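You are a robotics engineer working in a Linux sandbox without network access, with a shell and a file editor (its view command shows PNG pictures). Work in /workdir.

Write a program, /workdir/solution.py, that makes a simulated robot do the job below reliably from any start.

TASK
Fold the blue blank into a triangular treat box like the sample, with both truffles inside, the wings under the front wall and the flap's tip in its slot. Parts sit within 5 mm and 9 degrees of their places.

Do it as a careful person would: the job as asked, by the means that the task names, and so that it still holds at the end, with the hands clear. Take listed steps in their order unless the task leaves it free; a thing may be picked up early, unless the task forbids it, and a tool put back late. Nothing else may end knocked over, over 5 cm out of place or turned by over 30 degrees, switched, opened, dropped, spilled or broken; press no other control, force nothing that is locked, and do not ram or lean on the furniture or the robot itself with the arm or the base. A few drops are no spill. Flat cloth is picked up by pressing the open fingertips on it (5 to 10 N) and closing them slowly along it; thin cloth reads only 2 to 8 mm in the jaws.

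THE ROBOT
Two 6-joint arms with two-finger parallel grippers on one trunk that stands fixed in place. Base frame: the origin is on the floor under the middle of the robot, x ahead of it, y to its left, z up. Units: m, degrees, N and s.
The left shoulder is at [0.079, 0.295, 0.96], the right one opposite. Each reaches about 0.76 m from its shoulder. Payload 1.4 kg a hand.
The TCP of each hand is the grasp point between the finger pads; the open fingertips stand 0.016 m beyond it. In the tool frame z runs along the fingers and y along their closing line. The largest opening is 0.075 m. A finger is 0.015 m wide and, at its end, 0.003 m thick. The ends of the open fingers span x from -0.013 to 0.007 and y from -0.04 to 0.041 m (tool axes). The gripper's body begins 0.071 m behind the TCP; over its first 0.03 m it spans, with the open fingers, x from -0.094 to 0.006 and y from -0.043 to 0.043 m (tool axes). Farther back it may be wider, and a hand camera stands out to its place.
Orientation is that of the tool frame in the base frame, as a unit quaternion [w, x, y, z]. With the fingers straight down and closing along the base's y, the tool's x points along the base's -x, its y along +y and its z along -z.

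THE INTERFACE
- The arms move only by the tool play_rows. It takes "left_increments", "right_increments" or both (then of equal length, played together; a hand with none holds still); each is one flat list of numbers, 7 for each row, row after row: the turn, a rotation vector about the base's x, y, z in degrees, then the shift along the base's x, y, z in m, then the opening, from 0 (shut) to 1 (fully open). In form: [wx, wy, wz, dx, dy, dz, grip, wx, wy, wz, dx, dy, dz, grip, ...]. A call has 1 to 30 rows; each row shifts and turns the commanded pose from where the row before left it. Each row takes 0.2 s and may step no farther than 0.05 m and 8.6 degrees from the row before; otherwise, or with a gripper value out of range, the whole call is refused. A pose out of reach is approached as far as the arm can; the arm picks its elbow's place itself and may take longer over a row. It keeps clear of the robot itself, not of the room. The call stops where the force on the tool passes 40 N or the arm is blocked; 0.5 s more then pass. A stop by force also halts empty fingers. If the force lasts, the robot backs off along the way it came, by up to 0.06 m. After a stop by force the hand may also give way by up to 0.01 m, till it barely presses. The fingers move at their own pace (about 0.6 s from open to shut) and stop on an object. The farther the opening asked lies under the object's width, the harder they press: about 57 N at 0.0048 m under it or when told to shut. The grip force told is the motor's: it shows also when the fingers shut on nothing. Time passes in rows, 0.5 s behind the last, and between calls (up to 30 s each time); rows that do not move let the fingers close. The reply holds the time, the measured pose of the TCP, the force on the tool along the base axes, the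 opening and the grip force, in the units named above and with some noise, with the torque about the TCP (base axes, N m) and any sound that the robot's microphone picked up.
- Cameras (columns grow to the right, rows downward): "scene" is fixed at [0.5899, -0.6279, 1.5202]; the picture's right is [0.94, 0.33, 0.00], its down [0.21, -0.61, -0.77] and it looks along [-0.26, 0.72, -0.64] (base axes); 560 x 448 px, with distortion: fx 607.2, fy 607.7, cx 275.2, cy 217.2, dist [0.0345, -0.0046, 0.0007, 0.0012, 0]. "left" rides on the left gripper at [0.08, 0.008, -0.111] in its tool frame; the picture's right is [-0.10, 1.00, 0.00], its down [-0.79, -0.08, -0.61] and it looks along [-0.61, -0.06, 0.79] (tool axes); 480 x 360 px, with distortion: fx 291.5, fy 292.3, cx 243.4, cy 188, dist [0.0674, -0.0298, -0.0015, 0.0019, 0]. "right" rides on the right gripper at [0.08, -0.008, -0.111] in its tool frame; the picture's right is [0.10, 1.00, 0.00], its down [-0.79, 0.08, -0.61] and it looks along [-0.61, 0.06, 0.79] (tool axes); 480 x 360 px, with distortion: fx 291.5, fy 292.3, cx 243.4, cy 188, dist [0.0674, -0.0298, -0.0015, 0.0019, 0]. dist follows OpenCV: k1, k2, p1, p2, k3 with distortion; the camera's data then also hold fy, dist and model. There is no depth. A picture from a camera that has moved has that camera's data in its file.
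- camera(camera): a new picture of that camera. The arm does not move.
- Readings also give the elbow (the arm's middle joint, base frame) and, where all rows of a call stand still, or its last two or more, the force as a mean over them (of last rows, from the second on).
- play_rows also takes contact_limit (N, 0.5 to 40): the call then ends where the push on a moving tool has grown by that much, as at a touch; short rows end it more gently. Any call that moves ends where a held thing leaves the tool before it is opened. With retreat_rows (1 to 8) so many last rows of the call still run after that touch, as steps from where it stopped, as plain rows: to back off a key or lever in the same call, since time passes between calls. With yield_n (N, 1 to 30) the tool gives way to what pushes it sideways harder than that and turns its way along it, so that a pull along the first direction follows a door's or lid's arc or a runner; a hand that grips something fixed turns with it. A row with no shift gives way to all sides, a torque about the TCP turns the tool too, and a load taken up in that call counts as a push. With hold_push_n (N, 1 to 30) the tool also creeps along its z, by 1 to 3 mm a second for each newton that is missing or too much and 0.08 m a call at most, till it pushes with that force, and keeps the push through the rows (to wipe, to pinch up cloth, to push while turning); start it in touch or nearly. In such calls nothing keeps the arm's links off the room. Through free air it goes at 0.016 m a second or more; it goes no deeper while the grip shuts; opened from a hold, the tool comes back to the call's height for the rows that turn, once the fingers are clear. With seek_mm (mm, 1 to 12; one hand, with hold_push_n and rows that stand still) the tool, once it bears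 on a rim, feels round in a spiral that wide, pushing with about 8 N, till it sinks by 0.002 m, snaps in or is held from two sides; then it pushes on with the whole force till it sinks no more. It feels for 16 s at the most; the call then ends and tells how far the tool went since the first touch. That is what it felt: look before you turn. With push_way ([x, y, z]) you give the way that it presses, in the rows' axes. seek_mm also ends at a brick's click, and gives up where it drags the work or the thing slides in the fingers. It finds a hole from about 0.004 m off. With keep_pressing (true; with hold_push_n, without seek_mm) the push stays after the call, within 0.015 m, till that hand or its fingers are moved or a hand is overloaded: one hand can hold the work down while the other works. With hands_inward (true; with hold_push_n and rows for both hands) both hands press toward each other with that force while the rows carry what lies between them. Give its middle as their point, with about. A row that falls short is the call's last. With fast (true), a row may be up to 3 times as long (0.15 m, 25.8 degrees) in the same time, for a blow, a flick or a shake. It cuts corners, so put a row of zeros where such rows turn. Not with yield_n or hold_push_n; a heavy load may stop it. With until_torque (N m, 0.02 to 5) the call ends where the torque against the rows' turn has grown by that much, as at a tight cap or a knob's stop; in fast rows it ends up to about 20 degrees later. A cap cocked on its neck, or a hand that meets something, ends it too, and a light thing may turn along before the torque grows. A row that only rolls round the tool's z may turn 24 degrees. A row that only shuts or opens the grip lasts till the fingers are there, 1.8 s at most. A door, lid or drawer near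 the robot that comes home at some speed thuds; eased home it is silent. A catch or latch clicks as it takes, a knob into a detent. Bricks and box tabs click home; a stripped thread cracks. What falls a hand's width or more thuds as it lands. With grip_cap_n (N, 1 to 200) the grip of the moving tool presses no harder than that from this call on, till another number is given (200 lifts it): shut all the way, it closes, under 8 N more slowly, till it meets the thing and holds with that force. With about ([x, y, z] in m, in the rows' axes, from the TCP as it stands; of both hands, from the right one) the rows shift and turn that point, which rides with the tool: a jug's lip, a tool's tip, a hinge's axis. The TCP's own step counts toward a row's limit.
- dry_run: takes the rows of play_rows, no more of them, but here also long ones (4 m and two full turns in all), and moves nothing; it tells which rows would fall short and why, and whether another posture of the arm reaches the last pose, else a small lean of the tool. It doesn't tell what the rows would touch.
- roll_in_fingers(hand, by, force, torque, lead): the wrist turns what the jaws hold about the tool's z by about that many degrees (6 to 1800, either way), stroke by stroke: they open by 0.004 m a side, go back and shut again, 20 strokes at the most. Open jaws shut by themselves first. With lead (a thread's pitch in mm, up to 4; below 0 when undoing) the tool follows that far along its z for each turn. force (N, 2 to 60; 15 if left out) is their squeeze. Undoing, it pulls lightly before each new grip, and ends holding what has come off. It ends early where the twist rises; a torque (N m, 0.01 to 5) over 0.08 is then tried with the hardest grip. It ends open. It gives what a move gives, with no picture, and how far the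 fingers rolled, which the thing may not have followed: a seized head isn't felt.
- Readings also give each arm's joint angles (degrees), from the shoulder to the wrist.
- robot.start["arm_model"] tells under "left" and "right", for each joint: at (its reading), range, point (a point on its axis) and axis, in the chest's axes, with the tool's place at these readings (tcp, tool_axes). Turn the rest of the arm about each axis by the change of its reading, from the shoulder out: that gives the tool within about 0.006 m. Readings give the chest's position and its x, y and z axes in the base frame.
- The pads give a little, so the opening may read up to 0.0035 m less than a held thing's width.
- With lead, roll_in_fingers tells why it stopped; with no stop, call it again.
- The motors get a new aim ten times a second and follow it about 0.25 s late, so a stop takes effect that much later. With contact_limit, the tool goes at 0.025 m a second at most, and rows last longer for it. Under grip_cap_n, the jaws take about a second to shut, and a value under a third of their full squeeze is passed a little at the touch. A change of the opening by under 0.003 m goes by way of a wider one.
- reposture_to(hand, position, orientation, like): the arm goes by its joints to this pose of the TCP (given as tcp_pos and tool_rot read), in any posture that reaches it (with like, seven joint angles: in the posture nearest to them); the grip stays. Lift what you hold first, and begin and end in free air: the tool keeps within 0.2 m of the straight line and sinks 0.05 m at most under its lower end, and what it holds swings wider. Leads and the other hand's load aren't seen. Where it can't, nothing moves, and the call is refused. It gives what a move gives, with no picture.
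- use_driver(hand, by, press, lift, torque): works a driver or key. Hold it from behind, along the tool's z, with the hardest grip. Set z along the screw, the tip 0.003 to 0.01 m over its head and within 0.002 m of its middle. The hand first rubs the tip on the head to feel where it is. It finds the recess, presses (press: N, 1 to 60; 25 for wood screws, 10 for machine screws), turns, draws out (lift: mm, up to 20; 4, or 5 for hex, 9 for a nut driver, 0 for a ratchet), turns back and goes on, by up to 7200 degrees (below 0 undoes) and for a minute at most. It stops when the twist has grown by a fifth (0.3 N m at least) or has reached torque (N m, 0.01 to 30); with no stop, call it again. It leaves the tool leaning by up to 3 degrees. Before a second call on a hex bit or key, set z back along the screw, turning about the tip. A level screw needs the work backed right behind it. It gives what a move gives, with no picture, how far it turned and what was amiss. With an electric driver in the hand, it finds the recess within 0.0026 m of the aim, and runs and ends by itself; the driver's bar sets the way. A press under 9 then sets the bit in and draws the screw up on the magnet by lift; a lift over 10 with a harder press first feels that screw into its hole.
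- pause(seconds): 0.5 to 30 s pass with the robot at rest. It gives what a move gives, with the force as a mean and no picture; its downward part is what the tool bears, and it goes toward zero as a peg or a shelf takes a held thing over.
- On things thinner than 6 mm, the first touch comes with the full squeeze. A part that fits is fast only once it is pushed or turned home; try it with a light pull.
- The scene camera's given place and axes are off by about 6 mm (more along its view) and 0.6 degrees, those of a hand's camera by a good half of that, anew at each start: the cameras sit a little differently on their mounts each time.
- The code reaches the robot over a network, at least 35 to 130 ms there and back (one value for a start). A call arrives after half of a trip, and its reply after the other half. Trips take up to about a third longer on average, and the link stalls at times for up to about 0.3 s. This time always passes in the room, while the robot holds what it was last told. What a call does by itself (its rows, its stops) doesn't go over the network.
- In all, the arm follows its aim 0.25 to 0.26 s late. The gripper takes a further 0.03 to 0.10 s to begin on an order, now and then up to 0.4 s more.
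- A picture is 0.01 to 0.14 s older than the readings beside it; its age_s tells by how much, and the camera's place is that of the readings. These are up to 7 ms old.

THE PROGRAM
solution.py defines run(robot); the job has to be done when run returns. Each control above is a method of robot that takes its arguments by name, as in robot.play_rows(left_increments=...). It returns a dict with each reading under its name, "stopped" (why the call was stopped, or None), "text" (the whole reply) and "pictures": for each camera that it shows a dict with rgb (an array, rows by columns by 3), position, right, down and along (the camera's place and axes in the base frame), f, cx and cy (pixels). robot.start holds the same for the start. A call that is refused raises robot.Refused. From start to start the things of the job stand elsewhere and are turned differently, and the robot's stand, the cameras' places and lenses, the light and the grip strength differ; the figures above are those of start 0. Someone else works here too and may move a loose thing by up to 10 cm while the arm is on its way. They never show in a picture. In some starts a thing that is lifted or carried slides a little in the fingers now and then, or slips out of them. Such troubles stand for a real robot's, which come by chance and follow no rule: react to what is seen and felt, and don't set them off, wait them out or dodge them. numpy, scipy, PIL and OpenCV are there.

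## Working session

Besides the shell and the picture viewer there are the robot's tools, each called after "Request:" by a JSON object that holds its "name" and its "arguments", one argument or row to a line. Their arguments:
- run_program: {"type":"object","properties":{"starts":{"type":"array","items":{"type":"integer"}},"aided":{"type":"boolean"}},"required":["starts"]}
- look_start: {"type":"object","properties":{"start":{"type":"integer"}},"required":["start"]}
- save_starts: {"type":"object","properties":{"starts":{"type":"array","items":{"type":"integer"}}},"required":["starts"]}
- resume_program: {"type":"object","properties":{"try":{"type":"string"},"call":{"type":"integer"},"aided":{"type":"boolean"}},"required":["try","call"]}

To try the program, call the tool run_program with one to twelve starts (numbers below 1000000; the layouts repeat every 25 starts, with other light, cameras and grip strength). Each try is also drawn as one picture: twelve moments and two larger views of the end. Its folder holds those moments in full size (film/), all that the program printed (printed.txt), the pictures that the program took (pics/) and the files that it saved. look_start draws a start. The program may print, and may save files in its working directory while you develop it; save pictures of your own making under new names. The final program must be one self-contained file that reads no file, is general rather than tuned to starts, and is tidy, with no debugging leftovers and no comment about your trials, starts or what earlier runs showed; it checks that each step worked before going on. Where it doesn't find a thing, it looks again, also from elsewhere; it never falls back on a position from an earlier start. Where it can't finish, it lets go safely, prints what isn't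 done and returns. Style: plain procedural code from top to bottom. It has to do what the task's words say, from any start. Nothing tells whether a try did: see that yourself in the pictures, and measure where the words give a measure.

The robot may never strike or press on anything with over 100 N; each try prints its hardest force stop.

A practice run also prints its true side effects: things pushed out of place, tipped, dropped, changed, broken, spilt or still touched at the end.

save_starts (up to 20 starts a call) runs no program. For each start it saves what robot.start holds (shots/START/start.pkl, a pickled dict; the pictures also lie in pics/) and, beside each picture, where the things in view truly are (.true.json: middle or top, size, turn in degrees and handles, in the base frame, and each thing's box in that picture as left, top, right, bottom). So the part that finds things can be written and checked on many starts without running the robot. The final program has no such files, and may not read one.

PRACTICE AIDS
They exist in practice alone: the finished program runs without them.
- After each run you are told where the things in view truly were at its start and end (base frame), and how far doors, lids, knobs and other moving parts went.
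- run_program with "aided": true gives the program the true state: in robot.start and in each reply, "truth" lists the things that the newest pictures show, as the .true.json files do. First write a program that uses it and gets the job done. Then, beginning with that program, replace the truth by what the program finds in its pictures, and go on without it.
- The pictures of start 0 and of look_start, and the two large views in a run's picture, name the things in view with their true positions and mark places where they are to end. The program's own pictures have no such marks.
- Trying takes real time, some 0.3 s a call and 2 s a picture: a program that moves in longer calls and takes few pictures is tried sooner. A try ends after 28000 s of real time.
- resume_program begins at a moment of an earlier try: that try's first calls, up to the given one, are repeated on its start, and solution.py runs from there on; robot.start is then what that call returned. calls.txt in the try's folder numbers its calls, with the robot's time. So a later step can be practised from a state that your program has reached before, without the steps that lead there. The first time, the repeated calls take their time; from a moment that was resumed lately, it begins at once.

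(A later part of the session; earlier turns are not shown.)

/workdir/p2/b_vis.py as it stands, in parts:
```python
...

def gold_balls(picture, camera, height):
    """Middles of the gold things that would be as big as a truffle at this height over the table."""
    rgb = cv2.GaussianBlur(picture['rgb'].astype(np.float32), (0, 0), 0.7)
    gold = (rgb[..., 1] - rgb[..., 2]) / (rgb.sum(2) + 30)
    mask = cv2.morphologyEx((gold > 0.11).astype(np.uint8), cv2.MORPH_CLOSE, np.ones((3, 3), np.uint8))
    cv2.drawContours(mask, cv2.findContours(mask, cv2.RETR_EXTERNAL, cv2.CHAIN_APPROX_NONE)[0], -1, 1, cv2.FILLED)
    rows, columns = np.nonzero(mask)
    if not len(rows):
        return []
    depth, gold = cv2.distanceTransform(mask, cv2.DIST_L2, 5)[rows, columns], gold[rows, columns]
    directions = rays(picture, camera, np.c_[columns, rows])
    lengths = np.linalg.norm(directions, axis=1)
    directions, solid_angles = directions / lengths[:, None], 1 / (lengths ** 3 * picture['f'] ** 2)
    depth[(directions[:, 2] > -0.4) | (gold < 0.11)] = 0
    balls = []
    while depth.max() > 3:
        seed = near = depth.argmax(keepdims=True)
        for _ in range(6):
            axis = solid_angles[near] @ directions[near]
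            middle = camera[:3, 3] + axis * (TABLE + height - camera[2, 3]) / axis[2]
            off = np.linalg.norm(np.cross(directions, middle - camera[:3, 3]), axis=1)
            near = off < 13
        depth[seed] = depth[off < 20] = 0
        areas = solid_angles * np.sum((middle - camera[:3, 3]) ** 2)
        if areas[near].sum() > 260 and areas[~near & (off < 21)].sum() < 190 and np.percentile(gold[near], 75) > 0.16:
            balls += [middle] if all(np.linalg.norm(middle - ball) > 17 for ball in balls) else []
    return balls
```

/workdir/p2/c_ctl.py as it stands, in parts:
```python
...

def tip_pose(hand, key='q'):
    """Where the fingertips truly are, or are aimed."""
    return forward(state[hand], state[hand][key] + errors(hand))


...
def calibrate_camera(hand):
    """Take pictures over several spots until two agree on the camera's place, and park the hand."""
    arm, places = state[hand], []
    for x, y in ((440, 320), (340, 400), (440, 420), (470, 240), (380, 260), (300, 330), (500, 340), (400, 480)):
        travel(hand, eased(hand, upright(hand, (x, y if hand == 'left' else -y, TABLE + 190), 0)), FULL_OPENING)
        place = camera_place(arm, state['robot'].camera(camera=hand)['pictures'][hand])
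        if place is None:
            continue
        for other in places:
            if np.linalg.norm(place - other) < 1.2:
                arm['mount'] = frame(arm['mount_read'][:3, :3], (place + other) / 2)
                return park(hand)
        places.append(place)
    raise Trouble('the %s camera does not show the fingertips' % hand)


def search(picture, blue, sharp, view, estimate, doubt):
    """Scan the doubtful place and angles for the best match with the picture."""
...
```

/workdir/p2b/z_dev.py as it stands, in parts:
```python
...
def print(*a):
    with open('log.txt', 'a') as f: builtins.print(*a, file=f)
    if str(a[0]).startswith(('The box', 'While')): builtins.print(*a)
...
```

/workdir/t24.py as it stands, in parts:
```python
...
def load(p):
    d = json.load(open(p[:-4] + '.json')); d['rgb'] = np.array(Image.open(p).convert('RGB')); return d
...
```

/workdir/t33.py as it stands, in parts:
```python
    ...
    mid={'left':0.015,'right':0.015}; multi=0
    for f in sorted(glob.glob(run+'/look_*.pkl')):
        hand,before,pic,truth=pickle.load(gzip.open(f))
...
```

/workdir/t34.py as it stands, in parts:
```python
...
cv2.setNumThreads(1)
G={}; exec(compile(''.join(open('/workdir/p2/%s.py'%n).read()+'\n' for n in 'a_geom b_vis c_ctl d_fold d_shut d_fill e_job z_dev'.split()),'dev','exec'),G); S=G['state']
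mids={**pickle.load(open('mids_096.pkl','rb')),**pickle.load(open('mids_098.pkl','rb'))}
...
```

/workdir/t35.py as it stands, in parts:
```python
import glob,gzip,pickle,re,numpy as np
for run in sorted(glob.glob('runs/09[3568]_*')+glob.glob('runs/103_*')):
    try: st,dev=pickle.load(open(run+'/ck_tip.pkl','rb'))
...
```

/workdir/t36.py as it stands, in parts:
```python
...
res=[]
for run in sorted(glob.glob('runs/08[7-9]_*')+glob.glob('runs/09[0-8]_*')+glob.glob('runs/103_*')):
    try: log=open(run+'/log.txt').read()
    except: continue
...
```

View /workdir/a.png

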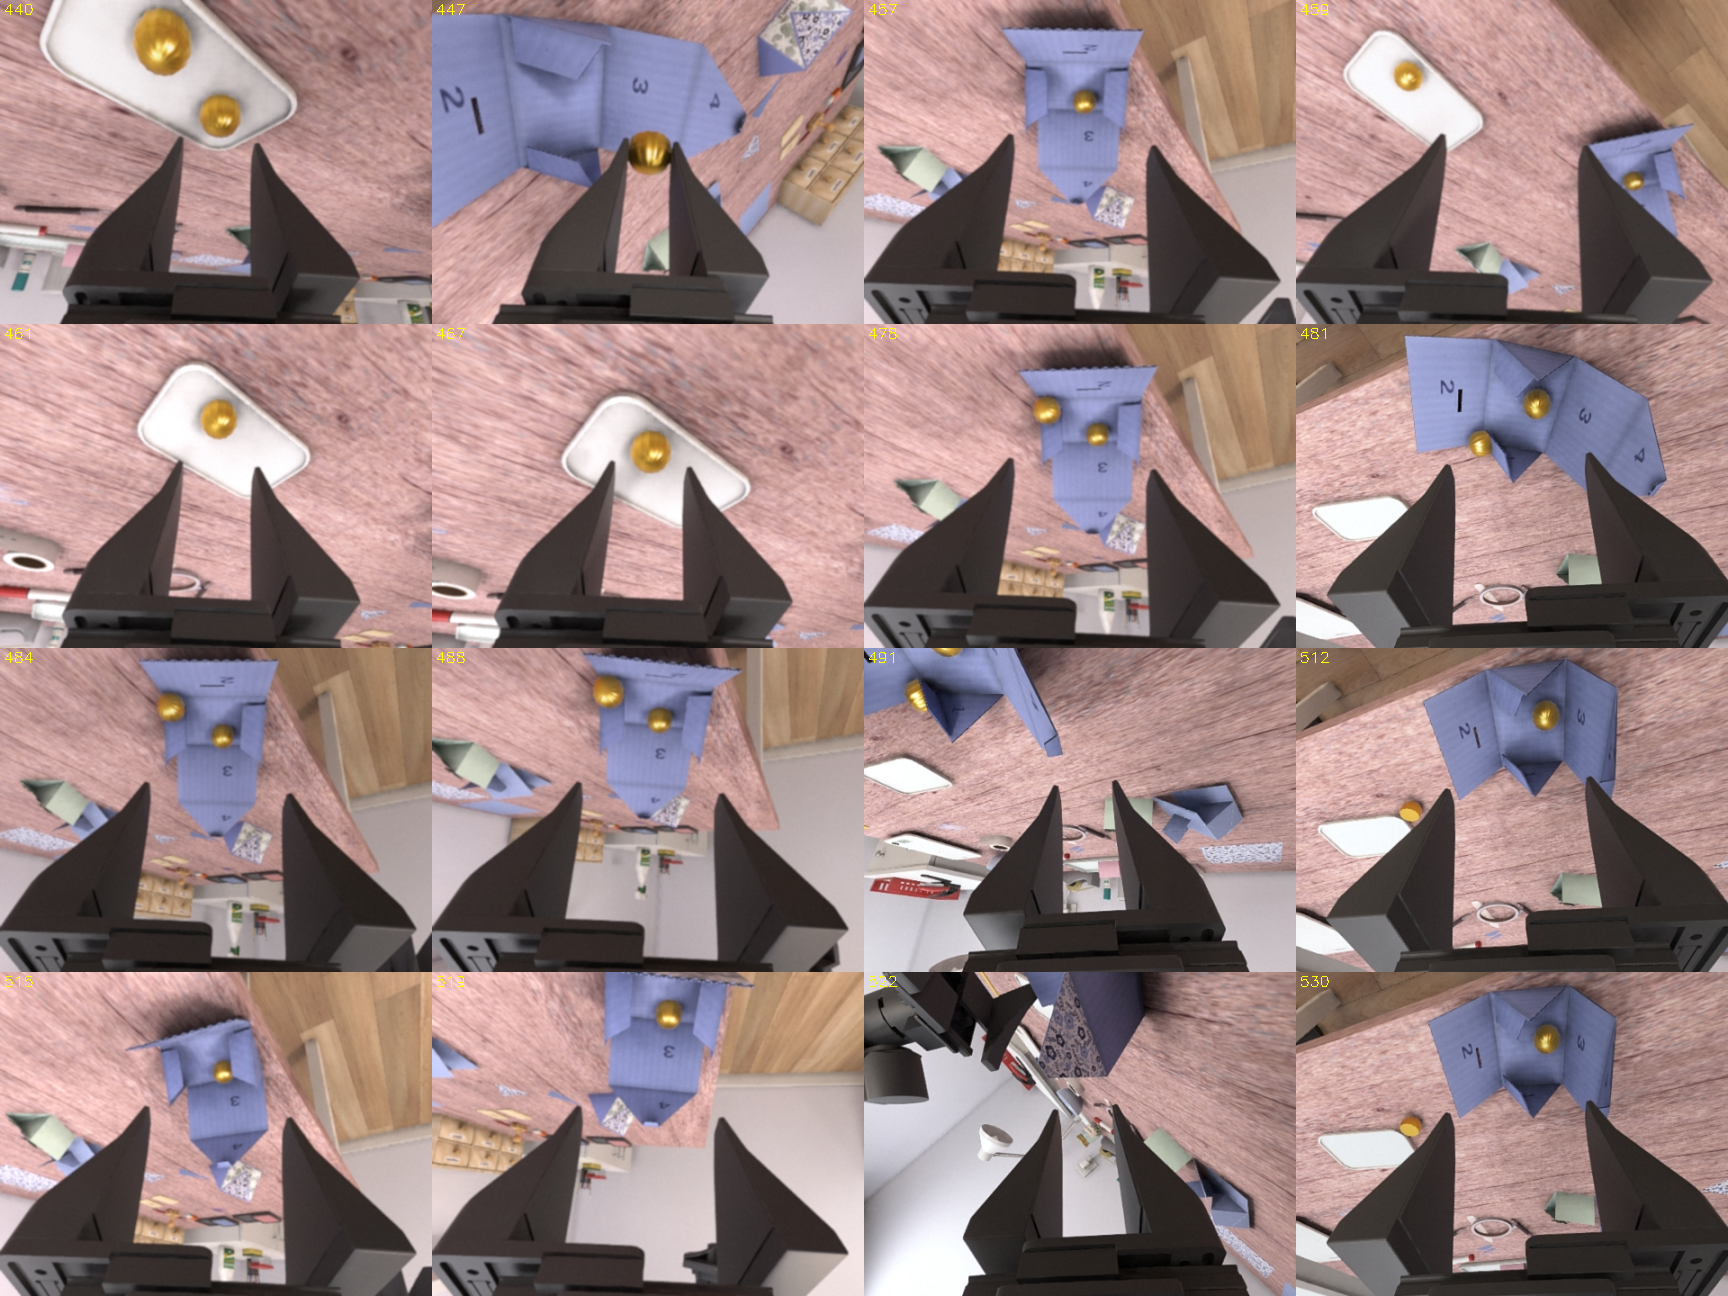

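```bash
cd /workdir && cat > t37.py <<'EOF'
import sys,glob,gzip,pickle,copy,re,numpy as np,cv2
cv2.setNumThreads(1)
G={}; exec(compile(''.join(open('/workdir/p2/%s.py'%n).read()+'\n' for n in 'a_geom b_vis c_ctl d_fold d_shut d_fill e_job z_dev'.split()),'dev','exec'),G); S=G['state']
for run in sorted(glob.glob('runs/09[3568]_*')+glob.glob('runs/103_*')):
    m=re.search(r'CHECKPOINT filled (\d+)',open(run+'/log.txt').read())
    if not m: continue
    fs=[f for f in sorted(glob.glob(run+'/look_*.pkl')) if int(f[-7:-4])>int(m.group(1))][:2]; out=[]
    for f in fs:
        hand,before,pic,truth=pickle.load(gzip.open(f)); S.clear(); S.update(before); S[hand]['midblue']=0.015
        class R:
            def camera(s,camera): return {'pictures':pic}
        S['robot']=R(); ok=G['_look'](hand)
        seen=[G['apply'](G['inv'](G['blank']()['base']),t) for t in G['gold_balls'](pic[hand],G['tip_pose'](hand)@S[hand]['mount'],11.5)]
        out.append(hand[0]+' '+' '.join('(%.0f %.0f)'%tuple(t[:2]) for t in sorted(seen,key=lambda t:t[0])))
    print(run[5:].replace('start',''),' | '.join(out))
EOF
python3 t37.py
```

```text
093_110 l (-7 14) (26 -0) | r (-6 10) (22 3)
093_111 l (0 14) (22 19) | r (1 11) (22 16)
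093_112 l (-2 14) (21 5) | r (-3 11) (19 2)
093_113 l (3 1) | r (-1 3) (17 1)
093_114 l (-6 14) (24 -5) | r (-7 13) (21 2)
093_115 l (-8 2) (15 14) | r (-7 1) (14 12)
093_127 l (-5 9) (16 -4) | r (-7 7) (14 -6)
093_132 l (-4 -3) (24 -8) | r (-6 -6) (22 -9)
095_116 l (-14 3) (16 -3) | r (-13 -1) (16 -6)
095_117 l (-9 3) (16 -3) | r (-11 2) (15 -5)
095_118 l (-4 -3) (20 -6) | r (-5 -5) (17 -5)
095_119 l (-29 12) (1 -7) | r (0 -8)
095_120 l (-5 11) (20 6) | r (-6 7) (19 1)
095_121 l (-6 -1) (15 9) | r (-5 -3) (16 7)
095_122 l (-5 4) (24 -1) | r (-6 3) (22 -2)
095_123 l (-7 11) (22 2) | r (-7 10) (21 1)
095_124 l (-10 9) (11 -0) | r (-10 7) (9 -2)
095_125 l (-15 14) (8 3) | r (-12 10) (8 -1)
096_126 l (-13 -1) (9 -4) | r (-11 -4) (9 -2)
096_128 l (-9 8) (18 1) | r (-8 5) (19 -2)
096_129 l (-10 5) (11 -1) | r (-11 4) (11 -1)
096_130 l (-7 2) (18 2) | r (-10 -1) (16 -1)
096_131 l (-12 8) (7 -3) | r (-9 7) (8 -4)
096_133 l (-6 10) (14 -1) | r (-7 8) (11 2)
096_134 l (-1 -5) (23 -12) | r (-3 -6) (21 -13)
096_135 l (-14 6) (16 11) | r (-14 3) (16 8)
096_136 l (-14 0) (10 1) | r (-11 -1) (11 0)
096_137 l (-13 8) (17 5) | r (-14 3) (16 1)
098_138 l (-7 11) (10 -3) | r (7 1)
098_139 l (-1 -2) | r (-1 3)
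098_140 l (-10 13) (13 5) | r (-9 12) (11 8)
098_141 l (-12 -4) (18 -3) | r (-14 -9) (18 -6)
098_142 l (-5 -15) (17 -9) | r (-8 -16) (15 -6)
098_143 l (-8 2) (14 -2) | r (-7 1) (16 -3)
098_144 l (-5 16) (1 -25) | r (-6 14) (-0 -27)
098_145 l (-9 2) (12 3) | r (-11 -1) (11 1)
098_146 l (12 2) | r (10 -1)
098_147 l (-3 18) (16 -1) | r (-5 15) (13 -4)
103_148 l (-4 8) (30 6) | r (-4 6) (28 5)
103_149 l (-5 8) (20 -2) | r (-5 6) (20 -4)
103_150 l (-5 16) (15 3) | r (-6 14) (14 1)
103_151 l (-8 22) (24 -1) | r (-8 19) (21 2)
103_152 l (-10 11) (11 1) | r (-9 9) (12 -1)
103_153 l (-6 2) (19 -7) | r (-6 -0) (20 -9)
103_154 l (-8 0) (20 -3) | r (-8 -1) (21 -4)
103_155 l (-8 1) (22 -1) | r (-7 0) (22 -2)
103_156 l (-6 10) (20 3) | r (-9 9) (18 1)
103_157 l (-12 12) (11 -2) | r (-12 8) (10 -6)
```

Request:
{"name": "save_starts", "arguments": {
  "starts": [212]
}}

```text
shots/212: start.pkl, pics/000_scene.true.json, pics/000_right.true.json, pics/000_left.true.json
```

```bash
cd /workdir && cmp solution.py final_v2.py && echo same && wc -l p2/*.py && cat p2/e_job.py
```

```text
same
  181 p2/a_geom.py
  194 p2/b_vis.py
  443 p2/c_ctl.py
  157 p2/d_fill.py
  385 p2/d_fold.py
  185 p2/d_shut.py
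  282 p2/e_job.py
  100 p2/z_dev.py
 1927 total
# ---------------------------------------------------------------- the job

LOW_END = 18.5  # no finger gets under an end that has risen less


def lowest_end():
    return min(map(angle_of, ENDS))


def draw_back(hand):
    """Take a hand off the blank; the right one keeps a truffle that it holds."""
    arm = state[hand]
    arm['aim'] = arm['q']
    if tip_pose(hand)[2, 3] < TABLE + free_height() - 10:
        loaded = hand == 'right' and holds_truffle()
        move(hand, tip_pose(hand), opening=0 if loaded else min(FULL_OPENING, arm['width'] + 10))
        back_off(hand, 50)


def clear_hands(hands):
    """Draw both hands back and park the given ones; what fails is tried again after the other moves."""
    moves = [(draw_back, hand) for hand in HANDS] + [(park, hand) for hand in hands]
    for action, hand in moves:
        try:
            action(hand)
        except (Trouble, state['robot'].Refused):
            if len(moves) < 10:
                moves.append((action, hand))


def insist(what, missing, step, tries=6, allowed=0, review=survey):
    """Repeat a step until the pictures show nothing missing; toward the last try a little is allowed."""
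    state['to do'] = what
    for attempt in range(tries):
        if missing() <= allowed * attempt / tries:
            return
        try:
            step()
            review()
            state['slack'] = 1
        except Trouble as trouble:
            print('%s: %s' % (what, trouble))
            state['slack'] = 0.4
            clear_hands(['left'] if review is count_truffles else ['right'])
            may_have_moved(30, 15)
            may_have_bent(*set(FOLDS) - {'tip'})
            review()
    if missing() > allowed:
        raise Trouble('it did not work in %d tries' % tries)


def get_bearings(hand):
    """Look at the blank from several sides, which tells how far this arm's readings are off."""
    survey(hand)
    for lean in (22, -22) if hand == 'left' else (15, -12):
        travel(hand, view_of(hand, blank()['base'][:3, 3], free_height() - 20, lean))
        look(hand)


def spot_blank():
    """The blank's place in the scene camera's picture; the left arm moves about while it may be hiding it."""
    found = []
    for x, y in ((340, 400), (330, 210), (240, 480), (300, 40)):
        travel('left', eased('left', upright('left', (x, y, TABLE + 190), 0)))
        found.append(flat_blank(state['robot'].camera(camera='scene')['pictures']['scene']))
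        print('   spot', found[-1])
        if found[-1][0] > 0.75:
            break
    return max(found)[1]


def find_blank():
    """Find the blank with the scene camera and the left hand's, and choose the places to work on it."""
    state['to do'] = 'looking for the blank'
    grip('left', 0)
    calibrate_camera('right')
    state['left']['empty squeeze'] = state['left']['squeeze']
    calibrate_camera('left')
    for _ in range(3):
        try:
            state['estimate'][PLACE] = spot_blank()
            get_bearings('left')
        except Trouble:
            continue
        x, y, _ = state['estimate'][PLACE]
        shoulder = state['left']['point'][0]
        state['home'] = np.array([min(x, shoulder[0] + np.sqrt(max(0, 495 ** 2 - (y - shoulder[1]) ** 2)), 495), y])
        state['closing place'] = np.array([min(state['home'][0], max(x - 35, 440), 480), y - np.clip(y - 170, 0, 25), -26])
        return
    raise Trouble('it is not to be seen')


def work_place(turn):
    """The blank's first place, its ridge this far turned from the left arm's direction."""
    return np.array([*state['home'], heading('left', state['home'])[0] + turn])


def askew(place):
    """The angle between the blank's ridge and the left arm's direction."""
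    return wrap(place[2] - heading('left', place)[0])


def bring_to(place, distance=25, turn=10):
    """Carry the blank until it is this near to a place."""
    for carries in range(4):
        now, slack = state['estimate'][PLACE], state['slack'] + 0.25 * carries
        if np.linalg.norm(now[:2] - place[:2]) < distance * slack and abs(wrap(now[2] - place[2])) < turn * slack:
            return
        carry(place)
        survey()


def present_ends():
    """Turn the blank until the creases of its ends point along the left arm."""
    def cost(place):
        drift = place[:2] - state['home']
        return (max(0, abs(askew(place) - 82) - 5) + max(0, np.linalg.norm(drift) - 20) / 2
                + max(0, -drift[0] - 10) + max(0, heading('left', place)[1] - 520) / 2)
    highest = max(map(angle_of, ENDS))
    for pushes in range(8):
        if cost(state['estimate'][PLACE]) < (12 if highest < LOW_END else 25) * state['slack'] ** 2 + 4 * pushes:
            return
        if highest > 60:
            return bring_to(work_place(82))
        push_flat(cost)


def work_on_ends():
    """Fold the lower end one stage further."""
    present_ends()
    name = min(ENDS, key=lambda end: angle_of(end) - 3 * (end == ENDS[0]) + 100 * (angle_of(end) > 89))
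    if angle_of(name) < LOW_END:
        lift(name)
    elif angle_of(name) < 55:
        fold(name, (142, 130))
    else:
        scoop(name, 0, 170)


def work_on_wing(name, turn):
    bring_to(work_place(turn))
    fold_wing(name)


def work_on_wall(name):
    bring_to(state['closing place'])
    raise_wall(name)


def work_on_tip():
    """Bend the tip up; then crease it flat and set it just past square, at which it finds the slot best."""
    bring_to(state['closing place'], 35, 15)
    if angle_of('tip') < 25:
        turn_tip(130, 90, 6)
        inspect_tip(65)
    elif scoop('tip', 0, 178):
        inspect_tip(95)
        slope = slope_of('back', 'flap') + 91.5
        turn_tip(slope, slope, crease('tip')[2, 3] - TABLE)
        inspect_tip(93)
        state['tip as set'] = angle_of('tip')


def straighten(name):
    """Pinch an end that leans outward and set it upright; the right one is first brought within reach."""
    if name == 'right end':
        bring_to(work_place(100), 30, 20)
    carry(state['estimate'][PLACE].copy(), [name])


def work_on_back():
    bring_to(state['closing place'], 20, 8)
    park('left')
    if not state['right']['seen']:
        get_bearings('right')
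    sweep_back()
    park('right')


def inspect_box():
    """Look with both hands: the left one's camera shows the long walls best, the right one's the ends."""
    park('right')
    if not is_latched():
        may_have_bent('front', 'back')
    survey('left')
    park('left')
    may_have_bent(*ENDS)
    if is_latched():
        expect_latched()
    travel('right', view_of('right', blank()['base'][:3, 3], free_height()), FULL_OPENING)
    look('right')
    if is_latched() and an_end_shows():
        look('right')
    state['tip outside'] = is_latched() and tip_shows()
    park('right')


def an_end_shows():
    """Whether the right hand's picture shows a blue sliver beside the shut box; notes the ends' angles that explain it."""
    picture, camera = state['right']['picture'], tip_pose('right') @ state['right']['mount']
    tint = blueness(picture) - state['right']['midblue']
    for name in ENDS:
        trials = []
        for angle in range(60, 93, 2):
            expect(name, angle, 2)
            trials.append((cover(picture, tint, camera, blank(), 3), angle))
        angle = max(trials)[1]
        expect(name, angle, 6 if angle < 90 else 2)
    return lowest_end() < 90


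def tip_shows():
    """Whether the right hand's picture shows the blue tip lying on the patterned front."""
    picture, camera = state['right']['picture'], tip_pose('right') @ state['right']['mount']
    spots = [[(x + aside, y, 0) for aside in (-3, 0, 3) for y in (155, 157)] for x in (-16, 0, 16)]
    left, middle, right = sample(blueness(picture), project(picture, camera, apply(blank()['flap'], spots))).mean(1)
    return middle - (left + right) / 2 > 0.04


def shut_box():
    """Shut the walls and the flap; first press the ends in if they lean outward, as they must stop the back."""
    bring_to(state['closing place'], 90, 36)
    park('left')
    if is_latched() or lowest_end() < 87 - 3 * state['presses']:
        state['presses'] += 1
        press_ends()
    else:
        state['presses'] = 0
        shut_flap(shut_walls())


def fold_box():
    find_blank()
    checkpoint('found')
    insist('folding the ends', lambda: 89 - lowest_end(), work_on_ends, 36, 5)
    checkpoint('ends')
    for name, turn in 2 * (('right wing', 143), ('left wing', 35)):  # each shows best while the other is folded
        insist('folding the ' + name, lambda: 74 - angle_of(name), lambda: work_on_wing(name, turn), 6, 12)
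    checkpoint('wings')
    insist('raising the back', lambda: 14 - angle_of('back'), lambda: work_on_wall('back'), 6)
    checkpoint('raised')
    insist('bending the tip', lambda: abs(state['tip as set'] - 92.5) - 4, work_on_tip, 10, 3)
    checkpoint('tip')
    insist('raising the front', lambda: 26 - angle_of('front'), lambda: work_on_wall('front'), 6, 10)
    for name in ENDS[::-1]:
        insist('setting the %s upright' % name, lambda: 86 - angle_of(name), lambda: straighten(name), 4, 5)
    checkpoint('front')
    insist('folding the back', lambda: 42 - angle_of('back'), work_on_back, 6)
    checkpoint('back')
    park('left')
    insist('putting the truffles in', lambda: 2 - len(state['inside']), fill, 8, review=count_truffles)
    checkpoint('filled')
    inspect_box()
    insist('shutting the box', lambda: max(105 - angle_of('back'), 85 - lowest_end()), shut_box, 8, 4, inspect_box)
    if state['tip outside']:
        raise Trouble('the flap has caught with its tip outside the slot')


def put_truffle_back():
    """Set a truffle that the right hand still holds down where it was taken from."""
    for _ in range(3):
        if not holds_truffle():
            return
        clear_hands(['left'])
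        try:
            travel('right', shift(z=40) @ state['taken from'], 0)
            move('right', state['taken from'], step=10)
            grip('right', TRUFFLE + 10)
        except (Trouble, state['robot'].Refused) as trouble:
            print('putting the truffle back: %s' % trouble)


def run(robot):
    set_up(robot)
    try:
        fold_box()
        print('The box is shut with both truffles inside.')
    except (Trouble, robot.Refused) as trouble:
        print('The box is not shut, and %d of 2 truffles are inside. Stopped while %s: %s.'
              % (len(state['inside']), state['to do'], trouble))
    put_truffle_back()
    clear_hands(HANDS)
```

```bash
cd /workdir && cat p2/d_fill.py && cat p2/z_dev.py && cat mk2.sh
```

```text
# ---------------------------------------------------------------- the truffles, with the right hand

TRUFFLE = 25
MIDDLE = 10  # of a truffle, over what it lies on
DISH_FLOOR = 4


def clearance(pose, opening, points):
    """How far the nearest of the points is from the fingers and the gripper's body."""
    x, y, z = apply(inv(pose), points).T
    y = np.abs(y) - opening / 2
    fingers_gap = np.max([z, x - 2 - np.minimum(6, -0.3 * z), 0.81 * (0.73 * z - 7 - x), -y, 0.95 * (y - 3 + 0.33 * z)], 0)
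    return np.minimum(fingers_gap, np.max([86 + z, np.abs(x) - 100, y + opening / 2 - 43], 0)).min()


def surface_of(truffles):
    ring = [(*polar(TRUFFLE / 2, angle), z) for angle in range(0, 360, 30) for z in (0, 8)]
    return np.reshape(truffles, (-1, 1, 3)) + ring


def around_truffle(middle, tilt, lean, roll, opening, floor):
    """The pose around a truffle, raised if the fingertips would come lower than floor, and by how much."""
    pose = upright('right', middle, 0) @ inv(DOWN) @ turn_x(lean) @ turn_y(-tilt) @ DOWN @ turn_z(roll) @ shift(2.5, 0, 5.5)
    ends = [(x, y * (opening / 2 + 3), 0) for x in (-7, 2) for y in (-1, 1)]
    raised = max(0, TABLE + floor - apply(pose, ends)[:, 2].min())
    return shift(z=raised) @ pose, raised


def hand_turns(point):
    """Tilts, leans and rolls of the right hand, as upright as its reach allows."""
    least = choose('right', lambda tilt: [upright('right', point, tilt)], range(4, 50, 4), 'the truffle')
    return [(tilt, lean, roll) for tilt in (least, least + 5) for lean in (0, 12, -12) for roll in range(-105, 106, 15)]


def truffles_in_view(picture, floor):
    return gold_balls(picture, tip_pose('right') @ state['right']['mount'], floor + MIDDLE)


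def is_inside(spot):
    """Whether a point, given in the blank's frame, is over the base."""
    return (np.abs(spot[:2]) < (48, 33)).all()


def loose_truffles(near, radius, floor=DISH_FLOOR):
    """The truffles that the right hand's camera shows outside the box and near a point, the nearest first."""
    seen = truffles_in_view(state['robot'].camera(camera='right')['pictures']['right'], floor)
    seen = [t for t in seen if not is_inside(apply(inv(blank()['base']), t)) and np.linalg.norm((t - near)[:2]) < radius]
    return sorted(seen, key=lambda t: np.linalg.norm(t - near))


def count_truffles():
    """Look into the box. A truffle that was put in and shows neither there nor beside it lies under a wing."""
    survey('right', 0 if holds_truffle() else FULL_OPENING)
    seen = [apply(inv(blank()['base']), t) for t in truffles_in_view(state['right']['picture'], CARD)]
    seen = [t for t in seen if np.linalg.norm(t) < 125]
    hidden = sorted(state['inside'], key=lambda t: min([np.linalg.norm(t - other) for other in seen], default=0))[len(seen):]
    state['inside'] = [t for t in seen if is_inside(t)] + hidden
    print('   inside', state['inside'], len(hidden))


def find_truffle():
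    """Look over the table to the right of the box, and then round it."""
    for offset in ((-25, -240), (-25, -140), (40, -300), (-25, -370), (0, -40), (80, -160), (0, 100)):
        spot = np.array([*(state['home'] + offset), TABLE])
        travel('right', view_of('right', spot, free_height()), FULL_OPENING)
        found = loose_truffles(spot, 130)
        if found:
            return found
    raise Trouble('no truffle is to be seen')


def pick_truffle():
    """Take a truffle gently, from where the camera last shows it; one that has strayed, after feeling what it lies on."""
    def around(turn):
        return around_truffle(truffle, *turn, opening, floor + 2.5)

    def worth(turn):
        pose, raised = around(turn)
        return min(7, clearance(pose, opening, obstacles)) - 2 * raised - abs(turn[2]) / 60
    opening, floor = TRUFFLE + 14, DISH_FLOOR
    truffle, *others = found = find_truffle()
    untouched = state.setdefault('untouched', found)
    state['untouched'] = [t for t in untouched if np.linalg.norm(t - truffle) > 20]
    obstacles = np.vstack([rim_points(blank()), *surface_of(others)])
    turn = choose('right', lambda t: [around(t)[0]], sorted(hand_turns(truffle), key=worth)[::-1], 'the truffle')
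    travel('right', shift(z=50) @ around(turn)[0], opening)
    for height in (24, 0) if len(untouched) > len(state['untouched']) else (24, -12, 0):
        seen = loose_truffles(truffle, 20, floor)
        print('   truffle', truffle, seen, turn, floor, [np.array(t['centre']) * 1000 for n, t in DEV['truth'].items() if n.startswith('gold')])
        if not seen:
            raise Trouble('the truffle is not where it was')
        truffle = seen[0]
        pose = around(turn)[0]
        move('right', shift(z=24) @ pose, shift(z=height) @ pose, step=10 if height >= 0 else 4)
        if height < 0:
            floor += tip_pose('right')[2, 3] - pose[2, 3] + 3
            st('felt', 'right')
            move('right', shift(z=24) @ pose, step=10)
        settle('right', 1.5)
    st('around', 'right', cam='right')
    state['taken from'] = pose
    grip('right', 0, still=8)
    st('gripped', 'right', cam='right')
    move('right', shift(z=30) @ pose, step=10)
    if not holds_truffle():
        raise Trouble('the truffle is not in the fingers')


def holds_truffle():
    return state['right']['opening'] == 0 and abs(state['right']['width'] - TRUFFLE + 3) < 6


def way_into_box():
    """The choice of spot and hand turn, and the function that gives the poses from above the box down to that spot."""
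    def poses(option):
        (u, v), turn = option
        return [around_truffle(apply(base(), (u * share, v, MIDDLE + 2 + z)), *turn, opening, 3)[0]
                for share, z in ((0.3, 50), (0.5, 25), (1, 0))]

    def worth(option):
        path = poses(option)
        middles = [apply(pose, (-2.5, 0, -5.5)) for pose in path]
        room = [clearance(pose, opening, obstacles) for pose in path]
        room += [np.linalg.norm(obstacles - middle, axis=1).min() - TRUFFLE / 2 + 3 for middle in middles]
        room += [np.linalg.norm(other[:2] - option[0]) - TRUFFLE + 6 for other in state['inside']]
        return min(8, *room) - (middles[-1][2] - TABLE) / 2

    def base():
        return panel_frames(state['estimate'][PLACE], ())['base']
    opening, obstacles = TRUFFLE + 6, np.vstack([rim_points(blank()), *apply(base(), surface_of(state['inside']))])
    options = [((u, v), turn) for turn in hand_turns(base()[:3, 3]) for u in (-21, -15, -10, 15, 21) for v in (-8, -2)]
    option = choose('right', poses, sorted(options, key=worth)[::-1], 'the box')
    print('   into', option, worth(option))
    return lambda: poses(option)


def fill():
    """Bring one more truffle into the box."""
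    poses = way_into_box()
    if not holds_truffle():
        pick_truffle()
    aim('right', lambda: shift(z=30) @ poses()[0], 0, 80)
    move('right', *poses()[:2], step=12)
    settle('right', 1.5)
    if not holds_truffle():
        raise Trouble('the truffle has slipped out')
    st('over', 'right', cam='right')
    regardless(lambda: move('right', poses()[2], step=8))
    state['inside'].append(apply(inv(blank()['base']) @ poses()[2], (-2.5, 0, -5.5)))
    st('down', 'right', cam='right')
    grip('right', TRUFFLE + 7.5)
    st('released', 'right', cam='right')
    move('right', *poses()[1::-1], step=12, still=0)
    may_have_moved(12, 8)
    may_have_bent('front', *ENDS)


# ---------------------------------------------------------------- DEV
import pickle
np.set_printoptions(precision=1, suppress=True, linewidth=200)
DEV = dict(calls=0, truth={}, n=0)
import builtins
def print(*a):
    with open('log.txt', 'a') as f: builtins.print(*a, file=f)
    if str(a[0]).startswith(('The box', 'While')): builtins.print(*a)
class Spy:
    def __init__(s, robot): s.robot = robot; s.start = robot.start; s.Refused = getattr(robot, 'Refused', Exception); s.note(robot.start)
    def note(s, r):
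        k = 0
        for t in r.get('truth') or []:
            n = t['name'].replace('blue box blank ', '')
            if 'truffle' in n and 'dish' not in n: n += str(k); k += 1
            DEV['truth'][n] = t
        if r.get('pictures'): DEV['pic'] = r['pictures']
        if 'left_tcp_pos' in r: DEV['last'] = {k: v for k, v in r.items() if k not in ('pictures', 'truth')}
    def __getattr__(s, name):
        def f(**k):
            r = getattr(s.robot, name)(**k); DEV['calls'] += 1; s.note(r)
            t = r.get('text', '')
            with open('forces.txt', 'a') as o:
                for h in HANDS:
                    if h + '_increments' in k: builtins.print(DEV['calls'], h[0], 'F', np.array(r[h + '_ft_force']), 'q', np.array(r[h + '_joint angles'])[JOINTS], 'p', np.array(r[h + '_tcp_pos']) * 1000, 'w', r[h + '_width'], (r.get('stopped') or '')[:40], file=o)
            if r.get('stopped'): print('   STOP', DEV['calls'], r['stopped'][:70], r['left_width'], r['left_gripper_force'])
            for w in ('out of reach', 'click', 'thud', 'slid', 'slip'):
                if w in t: print('   !!', DEV['calls'], [l for l in t.split('\n') if w in l][0][:160])
            return r
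        return f
def tr():
    T = DEV['truth']
    if 'blue box blank' not in T: return ''
    b = T['blue box blank']
    return 'T %.0f %.0f %.0f %s' % (*np.array(b['centre'][:2]) * 1000, b['yaw'], 't%.0f ' % b['tilt'] if b['tilt'] > .9 else '') + angles_line(T)
def angles_line(T):
    old = DEV.setdefault('shown', {}); new = {n: T[n]['now'] for n in FOLDS if n in T and abs(T[n]['now'] - old.get(n, 0)) > 1.2}; old.update(new)
    return ' '.join('%s=%.0f' % (short(n), a) for n, a in new.items())
def short(n): return n.replace('left ', 'L').replace('right ', 'R')
def where(h, name=None): return (inv(crease(name) if name else blank()['base']) @ tip_pose(h))[:3, 3]
def st(tag, h='left', cam=None, name=None):
    if cam: state['robot'].camera(camera=cam)
    print(' ', tag, DEV['calls'], 'w %.1f f %.1f' % (state[h]['width'], state[h]['squeeze']), 'F', np.array(DEV['last'][h + '_ft_force']), 'tip', where(h, name), tr() if cam else '')
_look = look
def draw_fit(f):
    im = cv2.resize(f['picture']['rgb'][..., ::-1], None, fx=2, fy=2, interpolation=cv2.INTER_CUBIC); cam, fr = f['view']
    for n in NAMES: cv2.polylines(im, [np.round((project(f['picture'], cam, apply(fr[n], OUTLINE[n])) + .5) * 2 * 8 - 4).astype(np.int32)], True, (0, 255, 255), 1, cv2.LINE_AA, 3)
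    good = np.zeros(len(f['pixels']), bool); good[f['found']] = np.abs(f['miss']) < 1.5
    for p, g in zip(f['pixels'], good): cv2.circle(im, tuple(np.round((p + .5) * 2).astype(int).tolist()), 2, (0, 200, 0) if g else (0, 0, 255), -1)
    return im
def errs():
    T = DEV['truth']
    return ' '.join('%s%+.0f' % (short(n), angle_of(n) - T[n]['now']) for n in FOLDS if n in T and abs(angle_of(n) - T[n]['now']) > (9 if n == 'tip' or 'wing' in n else 3.5))
def look(hand):
    import copy, gzip
    old = where(hand); state.pop('fits', None); before = copy.deepcopy({k: v for k, v in state.items() if k != 'robot'})
    ok = _look(hand); fits = state.pop('fits', [])
    f = ([f for f in fits if f['x'] is state['estimate']] or fits or [None])[-1]
    print('L' + hand[0], DEV['calls'], ok, '%d/%d b%.1f' % (f['matched'].sum(), f['shown'].sum(), f['blur']) if f else '', 'x2' * (len(fits) > 1), 'j', where(hand) - old, np.round(state['estimate'][PLACE]).astype(int),
          tr() or ' '.join('%s=%.0f' % (short(n), angle_of(n)) for n in FOLDS if abs(angle_of(n)) > 1.5), 'ERR ' + errs() if errs() else '')
    if f: cv2.imwrite('fit_%03d.jpg' % DEV['calls'], draw_fit(f))
    pickle.dump((hand, before, DEV['pic'], DEV['truth']), gzip.open('look_%03d.pkl' % DEV['calls'], 'wb', 1))
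    return ok
def checkpoint(name):
    print('CHECKPOINT', name, DEV['calls']); pickle.dump(({k: v for k, v in state.items() if k != 'robot'}, DEV), open('ck_%s.pkl' % name, 'wb'))
def begin(robot, resume=None):
    if resume:
        import glob
        a, b = pickle.load(open(glob.glob('/workdir/runs/%s*/ck_%s.pkl' % resume)[0], 'rb')); state.update(a); DEV.update(b); state['robot'] = Spy(robot); [state[h].setdefault('press', 0) for h in HANDS]
    else: _set_up(Spy(robot))
_set_up = set_up
def set_up(robot): begin(robot, RESUME)
RESUME = None
def bootstrap(robot, number, inside=2):
    class Start:
        start = {**pickle.load(open('/workdir/shots/%d/start.pkl' % number, 'rb')), **robot.start}
        Refused = robot.Refused
        def __getattr__(s, n): return getattr(robot, n)
    _set_up(Spy(Start())); r = state['robot']
    for c in ('left', 'right', 'scene'): r.camera(camera=c)
    T = DEV['truth']; b = T['blue box blank']
    state['estimate'][PLACE] = (*np.array(b['centre'][:2]) * 1000, b['yaw'])
    state['estimate'][ANGLES] = [T[n]['now'] if n in T else 90 for n in FOLDS]
    state['home'] = state['estimate'][PLACE][:2].copy(); state['closing place'] = np.array([*state['home'], -26])
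    state['left']['empty squeeze'] = 45; state['inside'] = [np.zeros(3)] * inside
    for h in HANDS[::-1]: calibrate_camera(h)
    for h in HANDS: get_bearings(h); park(h)

def probe(tag, name, h='left'):
    keep = {k: (state[k].copy()) for k in ('estimate', 'covariance', 'doubt')}
    rd = inv(crease(name)) @ tip_pose(h)
    state['covariance'] = state['covariance'] + np.diag([0, 0, 0, 1.5, 1, 1] * 2 + [1, 1, .3] + [0] * 8) ** 2
    ok = _look(h); state.pop('fits', None)
    T = inv(crease(name)) @ tip_pose(h); w = state[h]['width']
    def d(T):
        y = T[:3, 1] * np.sign(T[0, 1]); a, b = T[:3, 3] + y * w / 2, T[:3, 3] - y * w / 2
        return 'A %.1f %.1f B %.1f %.1f lean %.1f' % (a[0], a[2], b[0], b[2], np.degrees(np.arctan2(y[2], y[0])))
    print(' ', tag, DEV['calls'], ok, 'w %.1f f %.1f' % (w, state[h]['squeeze']), 'F', crease(name)[:3, :3].T @ np.array(DEV['last'][h + '_ft_force']),
          'Ty %.2f' % (crease(name)[:3, 1] @ np.array(DEV['last'][h + '_torque'])), '| read', d(rd), '| cam', d(T), 'dq', (state['estimate'] - keep['estimate'])[ERRORS[h]], 'ang %.0f' % DEV['truth'].get(name, {}).get('now', -1))
    state.update(keep)
#!/bin/bash
cd /workdir; cat p2/a_geom.py p2/b_vis.py p2/c_ctl.py p2/d_fold.py p2/d_shut.py p2/d_fill.py p2/e_job.py p2/z_dev.py $1 > solution.py; python3 -m py_compile solution.py
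```

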